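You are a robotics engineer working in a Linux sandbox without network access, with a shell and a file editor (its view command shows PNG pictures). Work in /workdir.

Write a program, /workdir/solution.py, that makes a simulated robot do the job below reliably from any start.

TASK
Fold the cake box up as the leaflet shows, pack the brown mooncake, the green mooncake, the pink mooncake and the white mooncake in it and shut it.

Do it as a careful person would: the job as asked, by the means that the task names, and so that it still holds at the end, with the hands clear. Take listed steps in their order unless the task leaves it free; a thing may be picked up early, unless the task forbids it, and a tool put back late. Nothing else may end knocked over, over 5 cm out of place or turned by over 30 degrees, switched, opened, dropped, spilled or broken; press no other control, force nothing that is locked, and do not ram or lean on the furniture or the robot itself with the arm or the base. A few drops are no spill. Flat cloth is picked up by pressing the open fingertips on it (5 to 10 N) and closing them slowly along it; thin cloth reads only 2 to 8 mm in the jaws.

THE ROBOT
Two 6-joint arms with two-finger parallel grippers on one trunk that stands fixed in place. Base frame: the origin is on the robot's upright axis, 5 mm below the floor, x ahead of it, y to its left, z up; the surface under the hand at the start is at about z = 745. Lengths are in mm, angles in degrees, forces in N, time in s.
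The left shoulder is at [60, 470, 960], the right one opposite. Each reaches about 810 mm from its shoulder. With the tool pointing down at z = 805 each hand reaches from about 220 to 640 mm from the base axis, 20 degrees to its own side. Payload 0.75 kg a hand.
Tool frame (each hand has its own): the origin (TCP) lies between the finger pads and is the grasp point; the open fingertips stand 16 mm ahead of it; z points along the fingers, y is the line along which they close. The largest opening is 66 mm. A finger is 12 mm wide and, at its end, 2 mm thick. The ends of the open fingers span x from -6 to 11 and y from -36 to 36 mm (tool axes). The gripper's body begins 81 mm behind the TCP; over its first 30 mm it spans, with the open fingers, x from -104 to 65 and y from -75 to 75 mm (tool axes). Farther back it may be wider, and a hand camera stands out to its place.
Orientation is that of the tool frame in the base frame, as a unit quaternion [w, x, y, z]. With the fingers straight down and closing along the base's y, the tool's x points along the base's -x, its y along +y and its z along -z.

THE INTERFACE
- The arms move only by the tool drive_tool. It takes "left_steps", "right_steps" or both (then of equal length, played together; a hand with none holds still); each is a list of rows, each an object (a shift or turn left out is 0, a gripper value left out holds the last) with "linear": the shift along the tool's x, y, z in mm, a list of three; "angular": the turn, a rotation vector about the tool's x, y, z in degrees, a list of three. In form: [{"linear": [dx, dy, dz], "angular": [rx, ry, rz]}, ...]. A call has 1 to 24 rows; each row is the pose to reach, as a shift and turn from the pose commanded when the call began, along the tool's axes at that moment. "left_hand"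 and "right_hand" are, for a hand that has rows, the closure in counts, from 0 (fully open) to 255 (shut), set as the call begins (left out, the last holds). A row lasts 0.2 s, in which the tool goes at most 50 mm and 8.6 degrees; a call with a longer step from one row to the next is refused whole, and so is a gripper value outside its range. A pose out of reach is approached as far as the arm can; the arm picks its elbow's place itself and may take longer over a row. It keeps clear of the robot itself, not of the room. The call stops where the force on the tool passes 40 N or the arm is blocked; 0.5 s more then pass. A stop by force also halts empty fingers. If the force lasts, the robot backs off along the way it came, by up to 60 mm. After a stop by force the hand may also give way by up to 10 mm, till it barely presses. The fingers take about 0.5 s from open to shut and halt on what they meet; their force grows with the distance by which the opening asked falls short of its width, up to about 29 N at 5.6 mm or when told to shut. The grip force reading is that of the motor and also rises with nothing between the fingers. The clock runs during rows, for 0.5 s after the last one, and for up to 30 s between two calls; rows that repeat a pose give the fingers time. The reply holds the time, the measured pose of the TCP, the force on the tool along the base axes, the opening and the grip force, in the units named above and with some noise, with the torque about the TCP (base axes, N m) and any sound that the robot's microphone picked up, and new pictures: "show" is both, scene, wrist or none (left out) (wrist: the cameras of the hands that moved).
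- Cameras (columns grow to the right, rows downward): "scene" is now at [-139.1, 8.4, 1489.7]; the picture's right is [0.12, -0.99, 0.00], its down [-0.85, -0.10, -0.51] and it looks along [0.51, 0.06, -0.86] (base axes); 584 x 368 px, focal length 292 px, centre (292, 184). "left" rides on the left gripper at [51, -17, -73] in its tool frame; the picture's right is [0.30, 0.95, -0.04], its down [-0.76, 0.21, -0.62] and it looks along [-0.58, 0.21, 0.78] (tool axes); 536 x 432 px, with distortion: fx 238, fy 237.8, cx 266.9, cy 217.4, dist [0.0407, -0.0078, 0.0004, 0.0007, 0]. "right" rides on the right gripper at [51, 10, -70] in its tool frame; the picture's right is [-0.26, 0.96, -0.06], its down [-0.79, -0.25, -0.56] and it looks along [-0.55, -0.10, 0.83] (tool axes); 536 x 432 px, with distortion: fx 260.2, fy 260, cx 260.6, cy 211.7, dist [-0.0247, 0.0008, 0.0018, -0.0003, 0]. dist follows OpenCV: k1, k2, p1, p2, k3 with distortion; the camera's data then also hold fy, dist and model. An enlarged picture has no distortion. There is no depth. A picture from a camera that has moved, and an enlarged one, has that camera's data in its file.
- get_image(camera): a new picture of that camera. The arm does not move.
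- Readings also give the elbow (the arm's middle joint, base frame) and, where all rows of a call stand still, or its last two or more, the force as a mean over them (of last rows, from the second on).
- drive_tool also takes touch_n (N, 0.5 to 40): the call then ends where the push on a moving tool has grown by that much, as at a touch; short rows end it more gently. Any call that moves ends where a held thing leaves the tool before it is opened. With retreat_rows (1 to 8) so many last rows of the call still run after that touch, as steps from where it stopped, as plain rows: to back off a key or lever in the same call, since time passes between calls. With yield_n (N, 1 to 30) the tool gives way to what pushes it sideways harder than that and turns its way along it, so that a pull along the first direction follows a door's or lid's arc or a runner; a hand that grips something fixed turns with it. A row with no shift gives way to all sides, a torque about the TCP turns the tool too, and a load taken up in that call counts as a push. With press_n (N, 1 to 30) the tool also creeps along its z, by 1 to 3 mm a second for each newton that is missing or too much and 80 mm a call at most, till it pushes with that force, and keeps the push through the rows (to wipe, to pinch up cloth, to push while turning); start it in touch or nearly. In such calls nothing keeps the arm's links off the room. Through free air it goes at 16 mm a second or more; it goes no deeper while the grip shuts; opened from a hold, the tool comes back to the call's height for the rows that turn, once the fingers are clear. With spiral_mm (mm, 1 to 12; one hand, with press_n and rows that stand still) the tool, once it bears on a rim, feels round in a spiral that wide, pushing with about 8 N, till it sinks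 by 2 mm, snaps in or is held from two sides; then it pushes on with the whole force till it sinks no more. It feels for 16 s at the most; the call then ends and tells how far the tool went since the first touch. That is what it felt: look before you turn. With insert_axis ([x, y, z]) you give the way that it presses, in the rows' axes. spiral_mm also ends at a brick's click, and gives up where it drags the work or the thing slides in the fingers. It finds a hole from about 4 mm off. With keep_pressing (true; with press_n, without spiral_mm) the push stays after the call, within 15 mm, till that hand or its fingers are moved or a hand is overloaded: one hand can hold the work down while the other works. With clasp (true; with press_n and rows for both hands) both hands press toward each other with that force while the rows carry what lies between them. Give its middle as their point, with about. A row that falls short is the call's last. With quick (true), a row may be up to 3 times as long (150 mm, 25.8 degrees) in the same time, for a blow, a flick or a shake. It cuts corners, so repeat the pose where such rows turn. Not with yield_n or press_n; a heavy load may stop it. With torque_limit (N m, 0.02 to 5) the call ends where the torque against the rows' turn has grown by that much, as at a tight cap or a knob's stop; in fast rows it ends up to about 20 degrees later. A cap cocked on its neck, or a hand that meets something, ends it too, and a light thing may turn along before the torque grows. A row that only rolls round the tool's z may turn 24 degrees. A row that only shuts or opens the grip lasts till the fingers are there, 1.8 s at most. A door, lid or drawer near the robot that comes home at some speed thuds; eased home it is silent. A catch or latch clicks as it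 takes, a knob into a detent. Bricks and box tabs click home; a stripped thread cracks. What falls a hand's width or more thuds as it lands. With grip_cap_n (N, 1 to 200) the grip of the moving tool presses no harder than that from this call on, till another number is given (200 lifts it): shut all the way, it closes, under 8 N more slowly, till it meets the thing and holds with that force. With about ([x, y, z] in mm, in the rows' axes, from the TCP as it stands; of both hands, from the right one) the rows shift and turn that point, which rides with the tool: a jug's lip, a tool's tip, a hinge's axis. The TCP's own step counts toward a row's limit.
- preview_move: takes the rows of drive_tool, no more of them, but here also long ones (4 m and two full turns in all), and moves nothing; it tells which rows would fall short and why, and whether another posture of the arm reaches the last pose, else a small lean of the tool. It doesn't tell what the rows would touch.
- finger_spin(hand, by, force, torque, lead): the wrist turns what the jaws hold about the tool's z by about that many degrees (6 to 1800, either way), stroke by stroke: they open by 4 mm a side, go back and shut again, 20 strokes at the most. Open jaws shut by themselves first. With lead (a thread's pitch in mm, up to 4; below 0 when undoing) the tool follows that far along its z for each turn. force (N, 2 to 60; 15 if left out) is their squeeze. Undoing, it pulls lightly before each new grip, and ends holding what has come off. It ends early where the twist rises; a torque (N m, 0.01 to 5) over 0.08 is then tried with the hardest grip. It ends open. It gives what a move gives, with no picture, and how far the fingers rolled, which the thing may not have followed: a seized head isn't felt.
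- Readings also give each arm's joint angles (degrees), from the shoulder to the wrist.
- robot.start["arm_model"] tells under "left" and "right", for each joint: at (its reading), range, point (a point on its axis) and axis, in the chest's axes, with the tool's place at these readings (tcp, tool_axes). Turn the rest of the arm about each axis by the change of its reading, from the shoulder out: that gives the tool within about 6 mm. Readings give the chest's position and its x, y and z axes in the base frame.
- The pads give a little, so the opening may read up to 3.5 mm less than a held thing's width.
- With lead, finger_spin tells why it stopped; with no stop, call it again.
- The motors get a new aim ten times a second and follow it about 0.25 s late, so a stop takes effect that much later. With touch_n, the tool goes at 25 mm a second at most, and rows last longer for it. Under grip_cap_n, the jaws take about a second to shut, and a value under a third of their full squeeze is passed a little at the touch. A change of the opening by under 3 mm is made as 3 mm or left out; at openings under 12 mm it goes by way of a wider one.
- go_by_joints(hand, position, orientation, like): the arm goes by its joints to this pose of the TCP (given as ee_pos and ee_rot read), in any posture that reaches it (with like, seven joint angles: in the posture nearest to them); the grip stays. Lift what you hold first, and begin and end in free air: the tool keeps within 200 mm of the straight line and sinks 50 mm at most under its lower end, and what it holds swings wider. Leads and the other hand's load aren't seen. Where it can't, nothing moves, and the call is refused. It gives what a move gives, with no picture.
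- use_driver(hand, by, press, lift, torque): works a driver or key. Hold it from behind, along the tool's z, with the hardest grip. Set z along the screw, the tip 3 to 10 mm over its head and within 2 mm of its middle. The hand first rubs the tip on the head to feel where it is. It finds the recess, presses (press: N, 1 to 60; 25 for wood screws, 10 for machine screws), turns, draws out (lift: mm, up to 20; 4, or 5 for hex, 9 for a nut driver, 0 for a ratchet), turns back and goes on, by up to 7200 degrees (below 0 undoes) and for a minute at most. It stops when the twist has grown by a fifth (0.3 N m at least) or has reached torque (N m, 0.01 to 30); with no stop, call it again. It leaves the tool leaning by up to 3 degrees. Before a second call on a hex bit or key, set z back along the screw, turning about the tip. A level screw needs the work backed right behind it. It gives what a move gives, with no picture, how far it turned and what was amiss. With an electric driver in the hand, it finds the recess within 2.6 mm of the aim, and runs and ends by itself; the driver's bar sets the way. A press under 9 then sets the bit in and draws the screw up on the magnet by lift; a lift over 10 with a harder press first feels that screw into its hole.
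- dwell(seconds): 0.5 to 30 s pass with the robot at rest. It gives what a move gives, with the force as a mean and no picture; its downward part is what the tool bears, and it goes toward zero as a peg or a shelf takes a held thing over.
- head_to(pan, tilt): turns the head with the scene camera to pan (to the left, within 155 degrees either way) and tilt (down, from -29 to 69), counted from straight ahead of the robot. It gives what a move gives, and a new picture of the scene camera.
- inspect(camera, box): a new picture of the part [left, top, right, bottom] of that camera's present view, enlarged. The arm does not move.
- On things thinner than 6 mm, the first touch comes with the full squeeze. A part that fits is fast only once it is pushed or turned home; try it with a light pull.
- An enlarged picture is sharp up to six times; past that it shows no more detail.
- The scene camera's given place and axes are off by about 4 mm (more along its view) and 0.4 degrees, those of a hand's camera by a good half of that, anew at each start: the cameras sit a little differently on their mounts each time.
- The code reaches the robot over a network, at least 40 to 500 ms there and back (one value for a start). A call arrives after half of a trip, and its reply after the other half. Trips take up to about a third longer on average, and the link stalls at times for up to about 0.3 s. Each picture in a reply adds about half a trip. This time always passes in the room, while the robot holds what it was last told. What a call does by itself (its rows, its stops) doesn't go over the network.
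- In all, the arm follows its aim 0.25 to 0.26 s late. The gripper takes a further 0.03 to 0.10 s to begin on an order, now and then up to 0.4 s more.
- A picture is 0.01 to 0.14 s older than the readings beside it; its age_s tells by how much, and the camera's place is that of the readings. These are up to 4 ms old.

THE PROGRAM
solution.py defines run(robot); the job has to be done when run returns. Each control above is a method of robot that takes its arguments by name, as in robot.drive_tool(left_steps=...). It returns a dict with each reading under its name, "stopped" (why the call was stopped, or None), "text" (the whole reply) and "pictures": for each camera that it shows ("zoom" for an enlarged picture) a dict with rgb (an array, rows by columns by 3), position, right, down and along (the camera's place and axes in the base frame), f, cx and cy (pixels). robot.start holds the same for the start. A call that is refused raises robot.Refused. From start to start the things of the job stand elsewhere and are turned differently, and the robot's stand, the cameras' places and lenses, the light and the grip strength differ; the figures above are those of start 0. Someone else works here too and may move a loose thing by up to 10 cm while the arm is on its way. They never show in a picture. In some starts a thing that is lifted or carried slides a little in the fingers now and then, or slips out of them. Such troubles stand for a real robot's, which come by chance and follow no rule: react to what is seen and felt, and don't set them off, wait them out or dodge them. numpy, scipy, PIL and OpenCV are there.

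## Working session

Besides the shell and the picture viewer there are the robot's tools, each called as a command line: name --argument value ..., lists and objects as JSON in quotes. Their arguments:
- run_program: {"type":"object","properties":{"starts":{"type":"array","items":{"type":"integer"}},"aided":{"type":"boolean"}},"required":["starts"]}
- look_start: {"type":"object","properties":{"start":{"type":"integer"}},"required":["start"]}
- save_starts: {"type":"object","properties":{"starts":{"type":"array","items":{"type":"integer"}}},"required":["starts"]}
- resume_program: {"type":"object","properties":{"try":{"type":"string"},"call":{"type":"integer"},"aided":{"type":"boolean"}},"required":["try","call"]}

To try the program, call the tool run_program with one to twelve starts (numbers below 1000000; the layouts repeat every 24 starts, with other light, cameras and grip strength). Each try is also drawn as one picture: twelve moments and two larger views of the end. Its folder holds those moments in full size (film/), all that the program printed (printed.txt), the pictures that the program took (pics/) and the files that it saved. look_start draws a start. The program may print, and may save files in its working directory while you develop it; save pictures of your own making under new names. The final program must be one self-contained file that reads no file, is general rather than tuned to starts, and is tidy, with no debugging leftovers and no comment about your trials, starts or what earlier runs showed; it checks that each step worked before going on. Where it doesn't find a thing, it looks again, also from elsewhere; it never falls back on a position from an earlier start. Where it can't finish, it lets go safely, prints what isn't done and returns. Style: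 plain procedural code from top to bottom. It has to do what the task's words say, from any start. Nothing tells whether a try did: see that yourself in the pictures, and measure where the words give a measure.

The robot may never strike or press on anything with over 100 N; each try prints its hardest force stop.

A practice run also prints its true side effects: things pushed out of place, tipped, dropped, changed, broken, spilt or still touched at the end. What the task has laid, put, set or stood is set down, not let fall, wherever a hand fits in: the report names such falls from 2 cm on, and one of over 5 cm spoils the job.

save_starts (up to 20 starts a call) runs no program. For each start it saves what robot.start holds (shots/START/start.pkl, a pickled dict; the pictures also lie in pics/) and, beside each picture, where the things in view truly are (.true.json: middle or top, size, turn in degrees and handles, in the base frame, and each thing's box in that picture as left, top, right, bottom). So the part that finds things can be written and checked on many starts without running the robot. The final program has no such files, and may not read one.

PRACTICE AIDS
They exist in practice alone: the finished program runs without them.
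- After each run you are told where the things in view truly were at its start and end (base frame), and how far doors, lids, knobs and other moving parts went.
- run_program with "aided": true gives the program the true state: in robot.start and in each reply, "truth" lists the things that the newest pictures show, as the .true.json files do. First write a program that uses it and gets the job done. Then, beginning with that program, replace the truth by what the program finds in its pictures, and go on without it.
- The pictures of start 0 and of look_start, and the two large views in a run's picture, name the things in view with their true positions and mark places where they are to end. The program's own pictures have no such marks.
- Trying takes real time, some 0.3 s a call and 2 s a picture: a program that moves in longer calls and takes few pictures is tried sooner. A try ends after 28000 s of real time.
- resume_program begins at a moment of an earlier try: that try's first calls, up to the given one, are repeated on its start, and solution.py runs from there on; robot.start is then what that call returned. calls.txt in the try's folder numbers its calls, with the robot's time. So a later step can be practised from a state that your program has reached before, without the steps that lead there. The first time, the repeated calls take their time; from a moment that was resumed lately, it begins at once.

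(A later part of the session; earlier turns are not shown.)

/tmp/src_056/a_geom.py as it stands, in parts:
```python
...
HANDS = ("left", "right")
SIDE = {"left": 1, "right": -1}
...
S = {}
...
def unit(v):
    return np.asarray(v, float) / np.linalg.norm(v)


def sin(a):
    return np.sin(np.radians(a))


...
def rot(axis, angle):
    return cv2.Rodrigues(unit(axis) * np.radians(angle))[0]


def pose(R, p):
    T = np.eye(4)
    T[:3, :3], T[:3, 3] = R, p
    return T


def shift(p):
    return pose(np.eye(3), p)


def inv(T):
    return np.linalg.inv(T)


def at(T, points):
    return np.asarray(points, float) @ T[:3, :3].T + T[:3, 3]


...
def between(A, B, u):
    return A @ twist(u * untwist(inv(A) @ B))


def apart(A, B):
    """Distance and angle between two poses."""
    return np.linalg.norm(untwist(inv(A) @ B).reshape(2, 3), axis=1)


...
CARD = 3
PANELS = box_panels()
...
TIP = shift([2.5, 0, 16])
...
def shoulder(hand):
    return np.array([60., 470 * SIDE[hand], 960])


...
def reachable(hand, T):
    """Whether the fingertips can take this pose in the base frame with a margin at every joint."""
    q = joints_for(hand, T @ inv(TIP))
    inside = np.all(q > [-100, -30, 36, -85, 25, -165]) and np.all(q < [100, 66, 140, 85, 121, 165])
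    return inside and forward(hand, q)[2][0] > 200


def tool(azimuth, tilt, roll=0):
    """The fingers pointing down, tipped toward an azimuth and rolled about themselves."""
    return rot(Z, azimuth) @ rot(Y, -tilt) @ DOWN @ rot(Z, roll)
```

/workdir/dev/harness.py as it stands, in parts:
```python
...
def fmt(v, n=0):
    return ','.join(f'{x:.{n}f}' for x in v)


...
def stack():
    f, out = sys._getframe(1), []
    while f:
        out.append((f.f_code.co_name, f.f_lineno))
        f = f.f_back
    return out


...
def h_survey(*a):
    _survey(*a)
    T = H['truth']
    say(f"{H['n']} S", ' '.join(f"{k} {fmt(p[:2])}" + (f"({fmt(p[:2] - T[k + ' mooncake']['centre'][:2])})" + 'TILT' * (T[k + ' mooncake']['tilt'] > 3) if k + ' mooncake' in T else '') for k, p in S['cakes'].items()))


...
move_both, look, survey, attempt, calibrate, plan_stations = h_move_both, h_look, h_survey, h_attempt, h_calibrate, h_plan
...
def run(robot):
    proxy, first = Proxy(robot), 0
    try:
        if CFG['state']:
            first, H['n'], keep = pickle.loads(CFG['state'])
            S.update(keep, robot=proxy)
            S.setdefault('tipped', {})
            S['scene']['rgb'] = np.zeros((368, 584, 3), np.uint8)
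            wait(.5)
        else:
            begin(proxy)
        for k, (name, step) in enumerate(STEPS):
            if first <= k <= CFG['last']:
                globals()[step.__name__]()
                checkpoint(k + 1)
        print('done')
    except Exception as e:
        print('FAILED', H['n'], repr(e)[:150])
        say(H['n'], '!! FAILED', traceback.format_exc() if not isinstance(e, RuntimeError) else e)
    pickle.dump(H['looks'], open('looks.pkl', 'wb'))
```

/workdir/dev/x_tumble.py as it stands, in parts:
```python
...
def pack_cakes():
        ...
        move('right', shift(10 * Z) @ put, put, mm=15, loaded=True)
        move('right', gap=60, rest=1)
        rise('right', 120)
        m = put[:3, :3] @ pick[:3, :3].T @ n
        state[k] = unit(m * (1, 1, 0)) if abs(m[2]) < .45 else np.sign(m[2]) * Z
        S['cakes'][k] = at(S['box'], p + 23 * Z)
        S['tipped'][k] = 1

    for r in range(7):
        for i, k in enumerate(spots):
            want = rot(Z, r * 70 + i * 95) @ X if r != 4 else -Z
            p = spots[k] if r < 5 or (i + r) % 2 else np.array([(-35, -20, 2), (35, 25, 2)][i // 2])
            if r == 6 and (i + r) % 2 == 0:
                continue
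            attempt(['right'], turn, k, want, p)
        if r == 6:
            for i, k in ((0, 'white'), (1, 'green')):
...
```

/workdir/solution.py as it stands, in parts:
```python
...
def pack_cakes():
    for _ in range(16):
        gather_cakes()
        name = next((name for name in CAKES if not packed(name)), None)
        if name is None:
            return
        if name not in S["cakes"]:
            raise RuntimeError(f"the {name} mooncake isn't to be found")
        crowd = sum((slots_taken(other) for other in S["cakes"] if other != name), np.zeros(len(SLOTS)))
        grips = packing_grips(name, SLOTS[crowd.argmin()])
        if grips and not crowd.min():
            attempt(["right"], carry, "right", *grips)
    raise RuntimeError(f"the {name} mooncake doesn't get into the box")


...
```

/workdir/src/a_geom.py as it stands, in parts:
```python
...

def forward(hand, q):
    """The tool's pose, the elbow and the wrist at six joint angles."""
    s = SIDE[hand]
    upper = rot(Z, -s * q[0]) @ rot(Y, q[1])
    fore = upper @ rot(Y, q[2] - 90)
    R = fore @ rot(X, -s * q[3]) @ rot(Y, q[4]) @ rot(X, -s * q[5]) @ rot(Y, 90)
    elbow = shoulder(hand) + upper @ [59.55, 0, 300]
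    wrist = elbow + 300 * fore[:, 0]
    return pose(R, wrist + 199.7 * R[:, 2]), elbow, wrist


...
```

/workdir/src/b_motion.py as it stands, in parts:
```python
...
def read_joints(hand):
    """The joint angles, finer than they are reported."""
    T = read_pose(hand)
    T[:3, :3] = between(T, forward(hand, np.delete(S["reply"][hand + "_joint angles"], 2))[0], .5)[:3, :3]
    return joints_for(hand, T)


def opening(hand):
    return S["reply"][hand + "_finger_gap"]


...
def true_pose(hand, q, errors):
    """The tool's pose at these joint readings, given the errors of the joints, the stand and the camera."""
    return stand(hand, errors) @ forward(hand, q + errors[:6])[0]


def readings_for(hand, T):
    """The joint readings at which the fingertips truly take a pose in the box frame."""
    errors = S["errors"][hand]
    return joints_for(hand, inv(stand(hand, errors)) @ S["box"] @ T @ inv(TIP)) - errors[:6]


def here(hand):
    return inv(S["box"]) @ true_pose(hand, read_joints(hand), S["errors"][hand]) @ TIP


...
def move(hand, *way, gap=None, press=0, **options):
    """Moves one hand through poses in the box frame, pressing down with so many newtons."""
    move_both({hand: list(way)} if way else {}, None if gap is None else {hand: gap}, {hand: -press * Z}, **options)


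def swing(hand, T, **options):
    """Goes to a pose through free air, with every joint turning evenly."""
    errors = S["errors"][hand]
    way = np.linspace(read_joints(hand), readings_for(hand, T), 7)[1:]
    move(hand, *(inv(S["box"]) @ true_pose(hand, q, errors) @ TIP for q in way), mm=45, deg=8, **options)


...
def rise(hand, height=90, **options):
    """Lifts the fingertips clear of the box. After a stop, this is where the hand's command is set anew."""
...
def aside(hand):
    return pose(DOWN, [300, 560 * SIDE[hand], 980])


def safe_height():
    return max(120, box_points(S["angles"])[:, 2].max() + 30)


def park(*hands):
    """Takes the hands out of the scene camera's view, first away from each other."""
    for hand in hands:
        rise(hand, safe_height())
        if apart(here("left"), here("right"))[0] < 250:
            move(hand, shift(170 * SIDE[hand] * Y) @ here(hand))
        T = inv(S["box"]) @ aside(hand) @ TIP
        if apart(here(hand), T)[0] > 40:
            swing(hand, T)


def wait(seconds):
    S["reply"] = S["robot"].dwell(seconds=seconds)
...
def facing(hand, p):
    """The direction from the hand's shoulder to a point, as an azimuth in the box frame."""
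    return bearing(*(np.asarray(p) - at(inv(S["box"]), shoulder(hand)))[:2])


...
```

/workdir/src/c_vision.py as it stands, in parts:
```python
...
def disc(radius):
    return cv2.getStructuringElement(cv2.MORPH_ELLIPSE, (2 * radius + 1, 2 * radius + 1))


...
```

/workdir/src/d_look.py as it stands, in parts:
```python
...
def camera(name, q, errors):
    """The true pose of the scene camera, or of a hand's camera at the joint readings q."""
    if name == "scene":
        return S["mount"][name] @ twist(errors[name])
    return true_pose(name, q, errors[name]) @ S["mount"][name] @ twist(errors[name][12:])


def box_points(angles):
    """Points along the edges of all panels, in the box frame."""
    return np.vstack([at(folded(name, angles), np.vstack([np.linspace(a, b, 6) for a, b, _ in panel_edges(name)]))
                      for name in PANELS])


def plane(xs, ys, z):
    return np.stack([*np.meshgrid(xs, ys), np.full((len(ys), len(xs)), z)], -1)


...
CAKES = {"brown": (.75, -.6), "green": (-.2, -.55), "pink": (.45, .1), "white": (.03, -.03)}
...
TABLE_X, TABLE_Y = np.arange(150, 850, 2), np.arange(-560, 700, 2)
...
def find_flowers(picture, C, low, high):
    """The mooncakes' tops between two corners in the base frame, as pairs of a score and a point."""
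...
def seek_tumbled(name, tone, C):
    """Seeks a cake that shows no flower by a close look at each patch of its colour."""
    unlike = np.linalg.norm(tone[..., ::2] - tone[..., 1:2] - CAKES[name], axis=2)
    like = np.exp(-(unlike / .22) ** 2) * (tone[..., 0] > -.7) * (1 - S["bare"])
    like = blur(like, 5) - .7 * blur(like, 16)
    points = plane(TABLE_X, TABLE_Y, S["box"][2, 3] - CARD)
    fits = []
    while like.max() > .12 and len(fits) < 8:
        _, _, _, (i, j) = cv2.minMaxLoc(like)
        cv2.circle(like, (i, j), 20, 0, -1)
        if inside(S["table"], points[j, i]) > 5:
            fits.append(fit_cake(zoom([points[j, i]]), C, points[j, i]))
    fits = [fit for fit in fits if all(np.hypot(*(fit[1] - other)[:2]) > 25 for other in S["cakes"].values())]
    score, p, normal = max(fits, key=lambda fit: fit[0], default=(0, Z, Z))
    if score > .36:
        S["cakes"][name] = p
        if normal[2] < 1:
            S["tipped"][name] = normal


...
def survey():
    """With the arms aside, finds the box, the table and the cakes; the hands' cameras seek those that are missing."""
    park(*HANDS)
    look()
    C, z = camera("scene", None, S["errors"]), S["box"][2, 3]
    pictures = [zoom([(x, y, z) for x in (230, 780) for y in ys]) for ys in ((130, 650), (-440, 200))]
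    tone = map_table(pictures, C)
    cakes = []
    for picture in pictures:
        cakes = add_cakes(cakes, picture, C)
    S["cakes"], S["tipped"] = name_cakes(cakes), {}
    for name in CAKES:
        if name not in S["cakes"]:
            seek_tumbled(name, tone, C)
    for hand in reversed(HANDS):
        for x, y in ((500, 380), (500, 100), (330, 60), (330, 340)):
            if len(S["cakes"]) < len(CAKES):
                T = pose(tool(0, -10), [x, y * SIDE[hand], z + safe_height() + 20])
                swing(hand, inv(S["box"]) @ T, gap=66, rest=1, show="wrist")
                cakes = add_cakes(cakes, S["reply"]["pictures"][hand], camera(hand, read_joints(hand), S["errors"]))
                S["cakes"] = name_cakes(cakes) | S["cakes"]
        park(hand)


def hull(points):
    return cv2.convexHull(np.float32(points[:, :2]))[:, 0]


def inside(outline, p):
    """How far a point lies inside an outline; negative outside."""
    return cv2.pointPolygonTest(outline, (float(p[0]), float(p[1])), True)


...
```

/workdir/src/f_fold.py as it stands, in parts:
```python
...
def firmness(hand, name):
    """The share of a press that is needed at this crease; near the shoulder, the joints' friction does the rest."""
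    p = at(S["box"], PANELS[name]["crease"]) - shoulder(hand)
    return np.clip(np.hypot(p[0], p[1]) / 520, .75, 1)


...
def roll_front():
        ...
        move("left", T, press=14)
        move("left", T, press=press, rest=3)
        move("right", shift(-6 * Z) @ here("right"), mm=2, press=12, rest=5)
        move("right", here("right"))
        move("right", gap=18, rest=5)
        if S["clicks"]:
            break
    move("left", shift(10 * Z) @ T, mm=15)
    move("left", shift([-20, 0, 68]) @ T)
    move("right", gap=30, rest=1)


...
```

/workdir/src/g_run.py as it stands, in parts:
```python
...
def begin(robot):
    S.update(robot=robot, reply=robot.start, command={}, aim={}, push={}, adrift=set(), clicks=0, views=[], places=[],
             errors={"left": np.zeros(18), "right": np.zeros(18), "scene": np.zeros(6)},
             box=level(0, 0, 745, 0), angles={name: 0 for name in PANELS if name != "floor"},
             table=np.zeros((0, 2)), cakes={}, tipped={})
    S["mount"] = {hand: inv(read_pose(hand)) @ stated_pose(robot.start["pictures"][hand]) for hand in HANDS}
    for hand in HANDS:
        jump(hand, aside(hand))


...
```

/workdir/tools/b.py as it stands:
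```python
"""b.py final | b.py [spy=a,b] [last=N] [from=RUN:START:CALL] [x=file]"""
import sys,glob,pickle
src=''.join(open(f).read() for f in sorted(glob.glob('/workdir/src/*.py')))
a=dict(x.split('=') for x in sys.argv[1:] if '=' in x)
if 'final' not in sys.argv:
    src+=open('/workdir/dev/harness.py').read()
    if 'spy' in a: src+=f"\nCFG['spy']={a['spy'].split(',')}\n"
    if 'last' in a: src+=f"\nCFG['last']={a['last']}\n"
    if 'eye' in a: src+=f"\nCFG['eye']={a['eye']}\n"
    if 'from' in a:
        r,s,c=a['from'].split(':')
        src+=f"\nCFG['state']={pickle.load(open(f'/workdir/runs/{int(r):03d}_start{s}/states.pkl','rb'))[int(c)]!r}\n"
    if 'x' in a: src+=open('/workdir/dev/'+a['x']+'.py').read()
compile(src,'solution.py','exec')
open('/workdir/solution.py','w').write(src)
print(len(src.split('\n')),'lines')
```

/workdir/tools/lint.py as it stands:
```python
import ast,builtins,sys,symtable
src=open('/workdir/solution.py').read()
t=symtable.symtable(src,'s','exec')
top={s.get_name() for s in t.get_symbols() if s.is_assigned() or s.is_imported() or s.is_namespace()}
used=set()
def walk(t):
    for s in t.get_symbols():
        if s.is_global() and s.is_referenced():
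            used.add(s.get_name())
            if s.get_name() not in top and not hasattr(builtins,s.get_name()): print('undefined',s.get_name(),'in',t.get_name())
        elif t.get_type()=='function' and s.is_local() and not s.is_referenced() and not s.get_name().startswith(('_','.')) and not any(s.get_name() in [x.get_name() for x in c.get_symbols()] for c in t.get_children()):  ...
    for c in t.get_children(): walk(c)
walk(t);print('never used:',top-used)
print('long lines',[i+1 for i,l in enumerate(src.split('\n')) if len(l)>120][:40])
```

View /tmp/a.png

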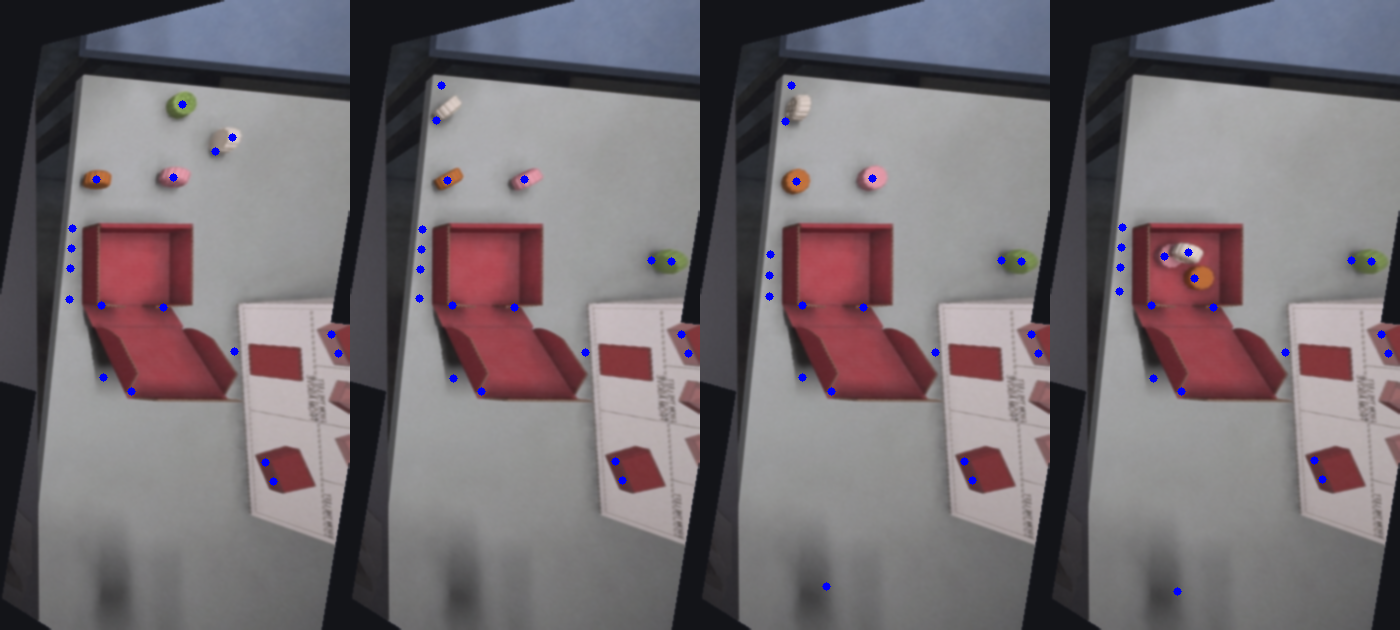

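```bash
cd /workdir && cat > src/e_cakes.py <<'EOF'


# ---------------------------------------------------------------- handling the cakes

# Points on the open fingers and the camera, from the fingertips.
HAND = np.vstack([np.linspace((7 * u, 35 * v, 0), (24 * u, 57 * v, -56), 7) for u in (-1, 0, 1) for v in (-1, 1)]
                 + [(x, y, z) for x, z in ((30, -76), (62, -76), (-104, -105)) for y in (-25, 0, 25)])
GRIP_HEIGHT = 12
SLOTS = np.array([(33, 36, 0), (-33, 36, 0), (33, -24, 0), (-33, -24, 0)])


def cake_at(name):
    """The point on the table under a cake, in the box frame."""
    return np.r_[at(inv(S["box"]), S["cakes"][name])[:2], -CARD]


def other_tops(name):
    """The highest points of the other cakes, in the box frame."""
    return [cake_at(other) + (53 if other in S["tipped"] else 29) * Z for other in S["cakes"] if other != name]


def room(name, T):
    """How far a hand that holds this cake at a pose keeps from the other cakes, the table and the box's walls."""
    points = at(T, HAND)
    gaps = [np.maximum(np.hypot(*(points - top)[:, :2].T) - 26, points[:, 2] - top[2]) for top in other_tops(name)]
    if S["angles"]["left side"]:
        from_walls = np.abs(np.max(np.abs(points[:, :2]) - (86.5, 74), axis=1))
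        gaps.append(np.maximum(from_walls - 5, points[:, 2] - 52))
    return min(np.min(gaps + [points[:, 2] + 8]), 15)


def possible(hand, name, grips):
    return [T for T in grips if reachable(hand, S["box"] @ T) and room(name, T) > 2]


def table_grip(hand, name, p, tilt):
    """The roomiest reachable pose for holding this cake upright at a point, or None."""
    grips = [pose(tool(facing(hand, p) + turn, tilt), p + GRIP_HEIGHT * Z) for turn in range(-110, 111, 10)]
    return min(possible(hand, name, grips), key=lambda T: abs(readings_for(hand, T)[5]) / 30 - room(name, T),
               default=None)


def centred(hand, T):
    """Hovers over a cake till the hand's camera sees it lie still below; returns the grip, or None if it has gone."""
    for _ in range(4):
        move(hand, shift(50 * Z) @ T, rest=1, show="wrist")
        p = at(S["box"], T[:3, 3])
        C = camera(hand, read_joints(hand), S["errors"])
        found = find_flowers(S["reply"]["pictures"][hand], C, p - 42, p + 42)
        if not found:
            break
        off = (at(inv(S["box"]), found[0][1]) - T[:3, 3]) * (1, 1, 0)
        T = shift(off) @ T
        if np.linalg.norm(off) < 4:
            return T
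    return None


def low_way(hand, name, pick, put):
    """The poses from above one grip to above another, just high enough for the cake to clear what it passes."""
    things = np.vstack([box_points(S["angles"])] + other_tops(name))
    count, way = int(apart(pick, put)[0]) // 25 + 6, []
    for p, q in zip(np.linspace(pick[:3, 3], put[:3, 3], count),
                    np.linspace(readings_for(hand, pick), readings_for(hand, put), count)):
        below = things[np.hypot(*(things - p)[:, :2].T) < 80, 2].max(initial=10 * (name in S["tipped"]))
        R = (inv(S["box"]) @ true_pose(hand, q, S["errors"][hand]))[:3, :3]
        way.append(pose(R, p + (below + 18) * Z))
    return way


def carry(hand, name, pick, put):
    """Takes a cake gently and sets it down elsewhere; it counts as loose till it has been set down."""
    S["loose"].add(name)
    rise(hand)
    swing(hand, shift(90 * Z) @ pick, gap=66)
    pick = pick if name in S["tipped"] else centred(hand, pick)
    if pick is None:
        return
    move(hand, shift(35 * Z) @ pick, pick, mm=10, rest=2)
    move(hand, gap=0, grip_cap_n=4, rest=3)
    if 38 < opening(hand) < 58:
        way = low_way(hand, name, pick, put)
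        move(hand, way[0], mm=15, loaded=True)
        if opening(hand) > 38:
            move(hand, *way[1:], loaded=True)
            move(hand, shift(8 * Z) @ put, shift(4 * Z) @ put, put, mm=15, loaded=True)
        if opening(hand) > 38:
            S["loose"].discard(name)
    move(hand, gap=max(opening(hand), 45) + 9, rest=1)
    move(hand, here(hand) @ shift(-40 * Z), mm=15)


def spots_for(hand, name, tilt, lane):
    """The best bare spots off the lane for a cake, with their costs; those handy for the right hand come first."""
    def awkwardness(p):
        return max(span("right", p), 450) + 9 * max(span("right", p), 600)
    points = plane(TABLE_X, TABLE_Y, S["box"][2, 3] - CARD)[::7, ::7]
    spots = [(awkwardness(p) - awkwardness(S["cakes"][name]) + np.linalg.norm(p - S["cakes"][name]) / 2, p)
             for p in points[cv2.erode(S["bare"], disc(20), borderValue=0)[::7, ::7] > 0]
             if span(hand, p) < 572 + 200 * sin(tilt) and inside(lane, p) < -45
             and all(np.linalg.norm(p - other) > 85 for other in S["cakes"].values())]
    return [(cost, at(inv(S["box"]), p)) for cost, p in sorted(spots, key=lambda spot: spot[0])[:80]]


def level_moves(hand, name, lane):
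    """Costs and grips for moving an upright cake."""
    for tilt in (20, 28, 36, 44):
        pick = table_grip(hand, name, cake_at(name), tilt)
        for cost, p in [] if pick is None else spots_for(hand, name, tilt, lane):
            put = table_grip(hand, name, p, tilt)
            if put is not None:
                yield cost + 3 * tilt, pick, put
                break


def righting_moves(hand, name, lane):
    """Costs and grips for turning a tumbled cake's top upward as far as the wrist allows."""
    normal, middle = S["tipped"][name] @ S["box"][:3, :3], at(inv(S["box"]), S["cakes"][name])
    picks = []
    for azimuth, tilt, sign in product(range(0, 360, 10), (1, 15, 30, 45, 55), (1, -1)):
        z = tool(azimuth, tilt)[:, 2]
        y = sign * unit(np.cross(z, normal))
        if abs(y[2]) < .2:
            picks.append(pose(np.stack([np.cross(y, z), y, z], 1), middle + 4 * z + 3 * abs(normal[2]) * Z))
    picks = possible(hand, name, picks)
    for cost, p in spots_for(hand, name, 36, lane)[:40:10]:
        puts = possible(hand, name, [pose(tool(*angles), p + 10 * Z)
                                     for angles in product(range(0, 360, 10), (15, 30, 42, 50), (0, 180))])
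        for pick, put in product(picks, puts):
            up = put[2, :3] @ (normal @ pick[:3, :3])
            if up > normal[2] + .6:
                yield cost - 1000 * up, pick, shift(15 * np.sqrt(abs(1 - up * up)) * Z) @ put


def set_aside(names, lane):
    """Moves one of these cakes to a bare spot off the lane."""
    plans = [(cost, hand, name, pick, put) for name, hand in product(names, HANDS)
             for cost, pick, put in (righting_moves if name in S["tipped"] else level_moves)(hand, name, lane)]
    if not plans:
        raise RuntimeError(f"there is no way to move the {names[0]} mooncake")
    _, hand, *move_ = min(plans, key=lambda plan: plan[0])
    attempt([hand], carry, hand, *move_)


def clear_lane(*stations):
    """Moves the cakes out of the box's way to these stations, and out of the hands' way there."""
    for _ in range(20):
        survey()
        way = [S["box"]] + [S["stations"][name] for name in stations]
        points = [at(between(A, B, u), box_points(S["angles"])) for A, B in zip(way, way[1:]) for u in (0, .5, 1)]
        if not S["angles"]["front wall"] > 85:
            points.append(at(S["stations"]["middle"], [(-95, -335, 0), (95, -335, 0)]))
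        lane = hull(np.vstack(points))
        names = [name for name, p in S["cakes"].items() if inside(lane, p) > -35]
        if not names:
            return
        set_aside(names, lane)
    raise RuntimeError("the mooncakes stay in the box's way")


def slots_taken(name):
    return np.linalg.norm(SLOTS - cake_at(name), axis=1) < 52


def packing_grips(name, slot):
    """The right hand's poses for taking this cake and for setting it in a slot, or None."""
    for tilt in () if name in S["tipped"] else (20, 25):
        pick, put = table_grip("right", name, cake_at(name), tilt), pose(tool(90, tilt), slot + GRIP_HEIGHT * Z)
        if pick is not None and reachable("right", S["box"] @ put):
            return pick, put
    return None


def packed(name):
    """Whether the cake is upright in the box and leaves room for the others; one that fell in is set down anew."""
    if name not in S["cakes"] or name in S["tipped"] or name in S["loose"] and packing_grips(name, SLOTS[0]):
        return False
    return np.all(np.abs(cake_at(name)[:2]) < (68, 56)) and slots_taken(name).sum() < 2


def gather_cakes():
    """Moves the cakes that the right hand can't take for packing, or their neighbours."""
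    for _ in range(16):
        survey()
        unpacked = {name: p for name, p in S["cakes"].items() if not packed(name)}
        awkward = [name for name in unpacked if not packing_grips(name, SLOTS[0])]
        if not awkward:
            return
        lane = hull(at(S["box"], 1.15 * box_points(S["angles"])))
        try:
            set_aside(awkward, lane)
        except RuntimeError:
            near = [name for name, p in S["cakes"].items() if np.linalg.norm(p - unpacked[awkward[0]]) < 130]
            set_aside(awkward[:1] + near, lane)
    raise RuntimeError("a mooncake stays out of reach")


def pack_cakes():
    for _ in range(20):
        gather_cakes()
        name = next((name for name in CAKES if not packed(name)), None)
        if name is None:
            return
        if name not in S["cakes"]:
            raise RuntimeError(f"the {name} mooncake isn't to be found")
        crowd = sum((slots_taken(other) for other in S["cakes"] if other != name), np.zeros(len(SLOTS)))
        if crowd.min():
            name = max(S["cakes"], key=lambda other: slots_taken(other).sum())
            crowd -= slots_taken(name)
        attempt(["right"], carry, "right", name, *packing_grips(name, SLOTS[crowd.argmin()]))
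    raise RuntimeError(f"the {name} mooncake doesn't get into the box")
EOF
cat > /tmp/p3.py <<'EOF'
import sys;sys.path.insert(0,'tools');from ed import *
sub('''        attempt(["right"], carry, "right", name, *packing_grips(name, SLOTS[crowd.argmin()]))
''','''        grips = packing_grips(name, SLOTS[crowd.argmin()])
        if grips:
            attempt(["right"], carry, "right", name, *grips)
''')
sub('''    _, hand, *move_ = min(plans, key=lambda plan: plan[0])
    attempt([hand], carry, hand, *move_)''','''    _, hand, name, pick, put = min(plans, key=lambda plan: plan[0])
    attempt([hand], carry, hand, name, pick, put)''')
sub('''def forward(hand, q):''','''def span(hand, p):
    """How far a point of the base frame lies from the hand's shoulder, seen from above."""
    return np.hypot(*(p - shoulder(hand))[:2])


def forward(hand, q):''')
sub('''    p = at(S["box"], PANELS[name]["crease"]) - shoulder(hand)
    return np.clip(np.hypot(p[0], p[1]) / 520, .75, 1)''','''    return np.clip(span(hand, at(S["box"], PANELS[name]["crease"])) / 520, .75, 1)''')
sub('''    fits = [fit for fit in fits if all(np.hypot(*(fit[1] - other)[:2]) > 25 for other in S["cakes"].values())]
    score, p, normal = max(fits, key=lambda fit: fit[0], default=(0, Z, Z))
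    if score > .36:
''','''    others = [p for other, p in S["cakes"].items() if other != name]
    fits = [fit for fit in fits if all(np.hypot(*(fit[1] - p)[:2]) > 25 for p in others)]
    score, p, normal = max(fits, key=lambda fit: fit[0], default=(0, Z, Z))
    if score > .36 and not (name in S["cakes"] and normal[2]):
''')
sub('''    """Seeks a cake that shows no flower by a close look at each patch of its colour."""''','''    """Seeks a cake that shows no flower, or may have fallen, by a close look at each patch of its colour."""''')
sub('len(fits) < 8','len(fits) < 10')
sub('''        if name not in S["cakes"]:
            seek_tumbled''','''        if name not in S["cakes"] or name in S["loose"]:
            seek_tumbled''')
sub('tipped={})','tipped={}, loose=set())')
sub("S.setdefault('tipped', {})","S.setdefault('tipped', {}); S.setdefault('loose', set())")
sub('''    move("left", shift([-20, 0, 68]) @ T)
''','''    move("left", shift([-15, 40, 25]) @ T, shift([-15, 150, 60]) @ T)
''')
fn('park','''
def park(*hands):
    """Takes the hands out of the scene camera's view, first away from each other."""
    for hand in hands:
        if apart(here("left"), here("right"))[0] < 250:
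            T = shift(max(65 - here(hand)[2, 3], 0) * Z) @ here(hand)
            move(hand, T, shift([0, 170 * SIDE[hand], max(safe_height() - T[2, 3], 0)]) @ T)
        rise(hand, safe_height())
        T = inv(S["box"]) @ aside(hand) @ TIP
        if apart(here(hand), T)[0] > 40:
            swing(hand, T)
''')
sub('''+ 'TILT' * (T[k + ' mooncake']['tilt'] > 3) if k + ' mooncake' in T else '')''','''+ f"TILT{T[k + ' mooncake']['tilt']:.0f}" * (T[k + ' mooncake']['tilt'] > 3) if k + ' mooncake' in T else '') + ('n' + fmt(S['tipped'][k], 1) if k in S['tipped'] else '') + '*' * (k in S['loose'])''')
EOF
python3 /tmp/p3.py && head -c 200 src/f_fold.py | od -c | head -2; python3 tools/b.py from=58:3:660 && python3 tools/lint.py | head
```

```text
0000000  \n  \n   #       -   -   -   -   -   -   -   -   -   -   -   -
0000020   -   -   -   -   -   -   -   -   -   -   -   -   -   -   -   -
1788 lines
unused hand in give
unused q in give
unused count in padded
unused rest in drive
unused direction in astride
unused name in fit_box
unused change in fit_box
unused angles in fit_camera
unused edge in fit_camera
unused angles in box_points
```

resume_program --try "058_start3" --call 660 --aided true

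```text
start 3: the program ran to its end; ended at 1644 s after 91 calls; force stops 0; side effects: none; picture: runs/062_start3/film.png
truly, at the start (base frame, mm): cake box middle [385.0, 264.0, 747.0], turned 44.0 degrees; brown mooncake middle [541.0, -91.0, 758.0], turned -8.0 degrees; cake box inside top [384.0, 265.0, 749.0], turned 44.0 degrees; green mooncake middle [366.0, -144.0, 758.0], turned 115.0 degrees; pink mooncake middle [420.0, -7.0, 758.0], turned -58.0 degrees; white mooncake middle [510.0, -311.0, 758.0], turned -84.0 degrees; cake box left side middle [304.0, 186.0, 747.0], turned to 0.0 degrees (shut 90.0, open 0.0); cake box left front ear middle [375.0, 112.0, 747.0], turned to -0.0 degrees (shut 90.0, open 0.0); cake box left back ear middle [233.0, 260.0, 747.0], turned to 0.0 degrees (shut 90.0, open 0.0); cake box front wall middle [455.0, 190.0, 747.0], turned to -0.0 degrees (shut 90.0, open 0.0); cake box back wall middle [314.0, 338.0, 747.0], turned to -0.0 degrees (shut 90.0, open 0.0); cake box wall top middle [475.0, 169.0, 747.0], turned to -0.0 degrees (shut 90.0, open 0.0); cake box inner wall middle [495.0, 148.0, 747.0], turned to -0.0 degrees (shut 90.0, open 0.0); cake box left lid wing middle [171.0, 340.0, 747.0], turned to 0.0 degrees (shut 90.0, open 0.0); cake box right side middle [466.0, 341.0, 747.0], turned to -0.0 degrees (shut 90.0, open 0.0); cake box lid middle [247.0, 408.0, 747.0], turned to -0.0 degrees (shut 90.0, open 0.0)
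truly, at the end (base frame, mm): cake box middle [392.0, -31.0, 747.0], turned -1.0 degrees
truly, parts that move: cake box left side turns from 90 (shut) to 0 (open) degrees: 0 at the start, 0 to 89.4 on the way, 89.4 at the end; cake box left front ear turns from 90 (shut) to 0 (open) degrees: -0 at the start, -0 to -0 on the way, -0 at the end; cake box left back ear turns from 90 (shut) to 0 (open) degrees: 0 at the start, 0 to 90.1 on the way, 89.5 at the end; cake box front wall turns from 90 (shut) to 0 (open) degrees: -0 at the start, -0 to 90.6 on the way, 89.5 at the end; cake box back wall turns from 90 (shut) to 0 (open) degrees: -0 at the start, -0 to 90.5 on the way, 88.9 at the end; cake box wall top turns from 90 (shut) to 0 (open) degrees: -0 at the start, -0 to 84.2 on the way, 84.2 at the end; cake box inner wall turns from 90 (shut) to 0 (open) degrees: -0 at the start, -0 to 95 on the way, 95 at the end; cake box left lid wing turns from 90 (shut) to 0 (open) degrees: 0 at the start, 0 to 93.7 on the way, 93.7 at the end
done
```

```bash
cd /workdir && grep -E "^[0-9]+ (S|==|!!|K|P)" runs/062_start3/report.txt | cut -c1-200; tail -n 2 runs/062_start3/report.txt | cut -c1-200; python3 tools/b.py
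```

```text
664 S brown 663,-221(1,-3) green 665,-319(0,-3) pink 596,-158(1,-3) white 584,-270(0,-2)
678 S brown 436,10(5,-3) green 665,-319(0,-3) pink 596,-158(1,-3) white 584,-270(0,-2)
692 S brown 436,10(5,-3) pink 596,-158(1,-3) green 368,9(4,-2) white 584,-270(0,-2)
706 S brown 436,10(5,-3) green 368,9(4,-2) white 584,-270(0,-2) pink 433,-49(3,-3)
720 S brown 436,10(5,-3) green 368,9(4,-2) pink 433,-49(3,-3) white 368,-50(4,-3)
720 == step 7 t1564 real 132
751 == step 8 t1644 real 244
751 L shut_lid:1561 t1644 at 396,-34,-2 m0.01 LS87 RS91 LF88 RF88 LB84 RB85 FW91 WT93 IW97 BW90 LID93 LW95 RW89 FL64 | box -5,3,-1 y1 t0
751 == step 8 t1644 real 244
1786 lines
```

```bash
cd /workdir && python3 - <<'EOF'
s=open('dev/x_tumble.py').read()
s=s[s.index('def pack_cakes'):s.index('    for r in range(7)')]
s='\n_pack = pack_cakes\n'+s+'''    for k, want in (('white', rot(Z, 40) @ X), ('pink', rot(Z, 200) @ X), ('brown', rot(Z, 300) @ X), ('brown', -Z)):
        attempt(['right'], turn, k, want, spots[k])
    attempt(['right'], turn, 'green', rot(Z, 110) @ X, np.array((-20, 0, 2)))
    _pack()
'''
open('dev/x_right.py','w').write(s)
EOF
python3 tools/b.py from=58:3:660 x=x_right last=6
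```

```text
1834 lines
```

resume_program --try "058_start3" --call 660 --aided true

```text
start 3: the program ran to its end; ended at 1796 s after 175 calls; force stops 0; side effects: none; picture: runs/063_start3/film.png
truly, at the start (base frame, mm): cake box middle [385.0, 264.0, 747.0], turned 44.0 degrees; brown mooncake middle [541.0, -91.0, 758.0], turned -8.0 degrees; cake box inside top [384.0, 265.0, 749.0], turned 44.0 degrees; green mooncake middle [366.0, -144.0, 758.0], turned 115.0 degrees; pink mooncake middle [420.0, -7.0, 758.0], turned -58.0 degrees; white mooncake middle [510.0, -311.0, 758.0], turned -84.0 degrees; cake box left side middle [304.0, 186.0, 747.0], turned to 0.0 degrees (shut 90.0, open 0.0); cake box left front ear middle [375.0, 112.0, 747.0], turned to -0.0 degrees (shut 90.0, open 0.0); cake box left back ear middle [233.0, 260.0, 747.0], turned to 0.0 degrees (shut 90.0, open 0.0); cake box front wall middle [455.0, 190.0, 747.0], turned to -0.0 degrees (shut 90.0, open 0.0); cake box back wall middle [314.0, 338.0, 747.0], turned to -0.0 degrees (shut 90.0, open 0.0); cake box wall top middle [475.0, 169.0, 747.0], turned to -0.0 degrees (shut 90.0, open 0.0); cake box inner wall middle [495.0, 148.0, 747.0], turned to -0.0 degrees (shut 90.0, open 0.0); cake box left lid wing middle [171.0, 340.0, 747.0], turned to 0.0 degrees (shut 90.0, open 0.0); cake box right side middle [466.0, 341.0, 747.0], turned to -0.0 degrees (shut 90.0, open 0.0); cake box lid middle [247.0, 408.0, 747.0], turned to -0.0 degrees (shut 90.0, open 0.0)
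truly, at the end (base frame, mm): cake box middle [396.0, -25.0, 747.0], turned 1.0 degrees; brown mooncake middle [430.0, 10.0, 761.0], turned 67.0 degrees; cake box inside top [396.0, -23.0, 749.0], turned 1.0 degrees; green mooncake middle [372.0, -46.0, 761.0], turned 78.0 degrees; pink mooncake middle [364.0, 15.0, 761.0], turned -26.0 degrees; white mooncake middle [430.0, -48.0, 761.0], turned -104.0 degrees; cake box lid flap middle [393.0, 197.0, 891.0], turned to 62.4 degrees (shut 90.0, open 0.0); cake box left lid wing middle [314.0, 135.0, 842.0], turned to 93.7 degrees (shut 90.0, open 0.0)
truly, parts that move: cake box left side turns from 90 (shut) to 0 (open) degrees: 0 at the start, 0 to 89 on the way, 89 at the end; cake box left front ear turns from 90 (shut) to 0 (open) degrees: -0 at the start, -0 to 89.6 on the way, 89.6 at the end; cake box left back ear turns from 90 (shut) to 0 (open) degrees: 0 at the start, 0 to 85 on the way, 85 at the end; cake box front wall turns from 90 (shut) to 0 (open) degrees: -0 at the start, -0 to 89.5 on the way, 89.5 at the end; cake box back wall turns from 90 (shut) to 0 (open) degrees: -0 at the start, -0 to 39.4 on the way, 39.4 at the end; cake box wall top turns from 90 (shut) to 0 (open) degrees: -0 at the start, -0 to 84.2 on the way, 84.2 at the end; cake box inner wall turns from 90 (shut) to 0 (open) degrees: -0 at the start, -0 to 95 on the way, 95 at the end; cake box left lid wing turns from 90 (shut) to 0 (open) degrees: 0 at the start, 0 to 93.7 on the way, 93.7 at the end
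done
```

```bash
cd /workdir && grep -E "^[0-9]+ (S|==|!!|K|P|D)" runs/063_start3/report.txt | cut -c1-220; tail -n 2 runs/063_start3/report.txt | cut -c1-200; python3 tools/b.py
```

```text
664 S brown 663,-221(1,-3) green 665,-319(0,-3) pink 596,-158(1,-3) white 584,-270(0,-2)
684 !! turn:1820 stopped in row 4 (right hand): the held thing left the tool; the commanded pose is now the measured one
684 !! attempt failed turn stopped in row 4 (right hand): the held thing left the tool; the commanded pose 
731 S green 381,-49(4,-3) brown 331,-192(2,-1)TILT90n0.1,-1.0,0.0 pink 477,-219(0,-2)TILT90n-1.0,0.0,0.0 white 326,-322(-4,6)TILT90n0.7,0.7,0.0
756 S pink 444,-296(0,-1) green 381,-49(4,-3) brown 331,-192(2,-1)TILT90n0.1,-1.0,0.0 white 326,-322(-4,6)TILT90n0.7,0.7,0.0
780 S brown 429,-212(1,-2) pink 444,-296(0,-1) green 381,-49(4,-3) white 326,-321(-4,7)TILT90n0.7,0.7,0.0
793 S brown 429,-212(1,-2) pink 444,-296(0,-1) green 381,-49(4,-3) white 346,-238(0,-1)
807 S pink 444,-296(0,-1) brown 435,8(5,-2) green 381,-49(4,-3) white 346,-238(0,-1)
821 S brown 435,8(5,-2) green 381,-49(4,-3) white 346,-238(0,-1) pink 368,13(4,-2)
835 S brown 435,8(5,-2) green 376,-48(4,-2) pink 368,13(4,-2) white 433,-51(3,-3)
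835 == step 7 t1794 real 345
835 S brown 435,8(5,-2) green 376,-48(4,-2) pink 368,13(4,-2) white 433,-51(3,-3)
835 == step 7 t1794 real 345
1786 lines
```

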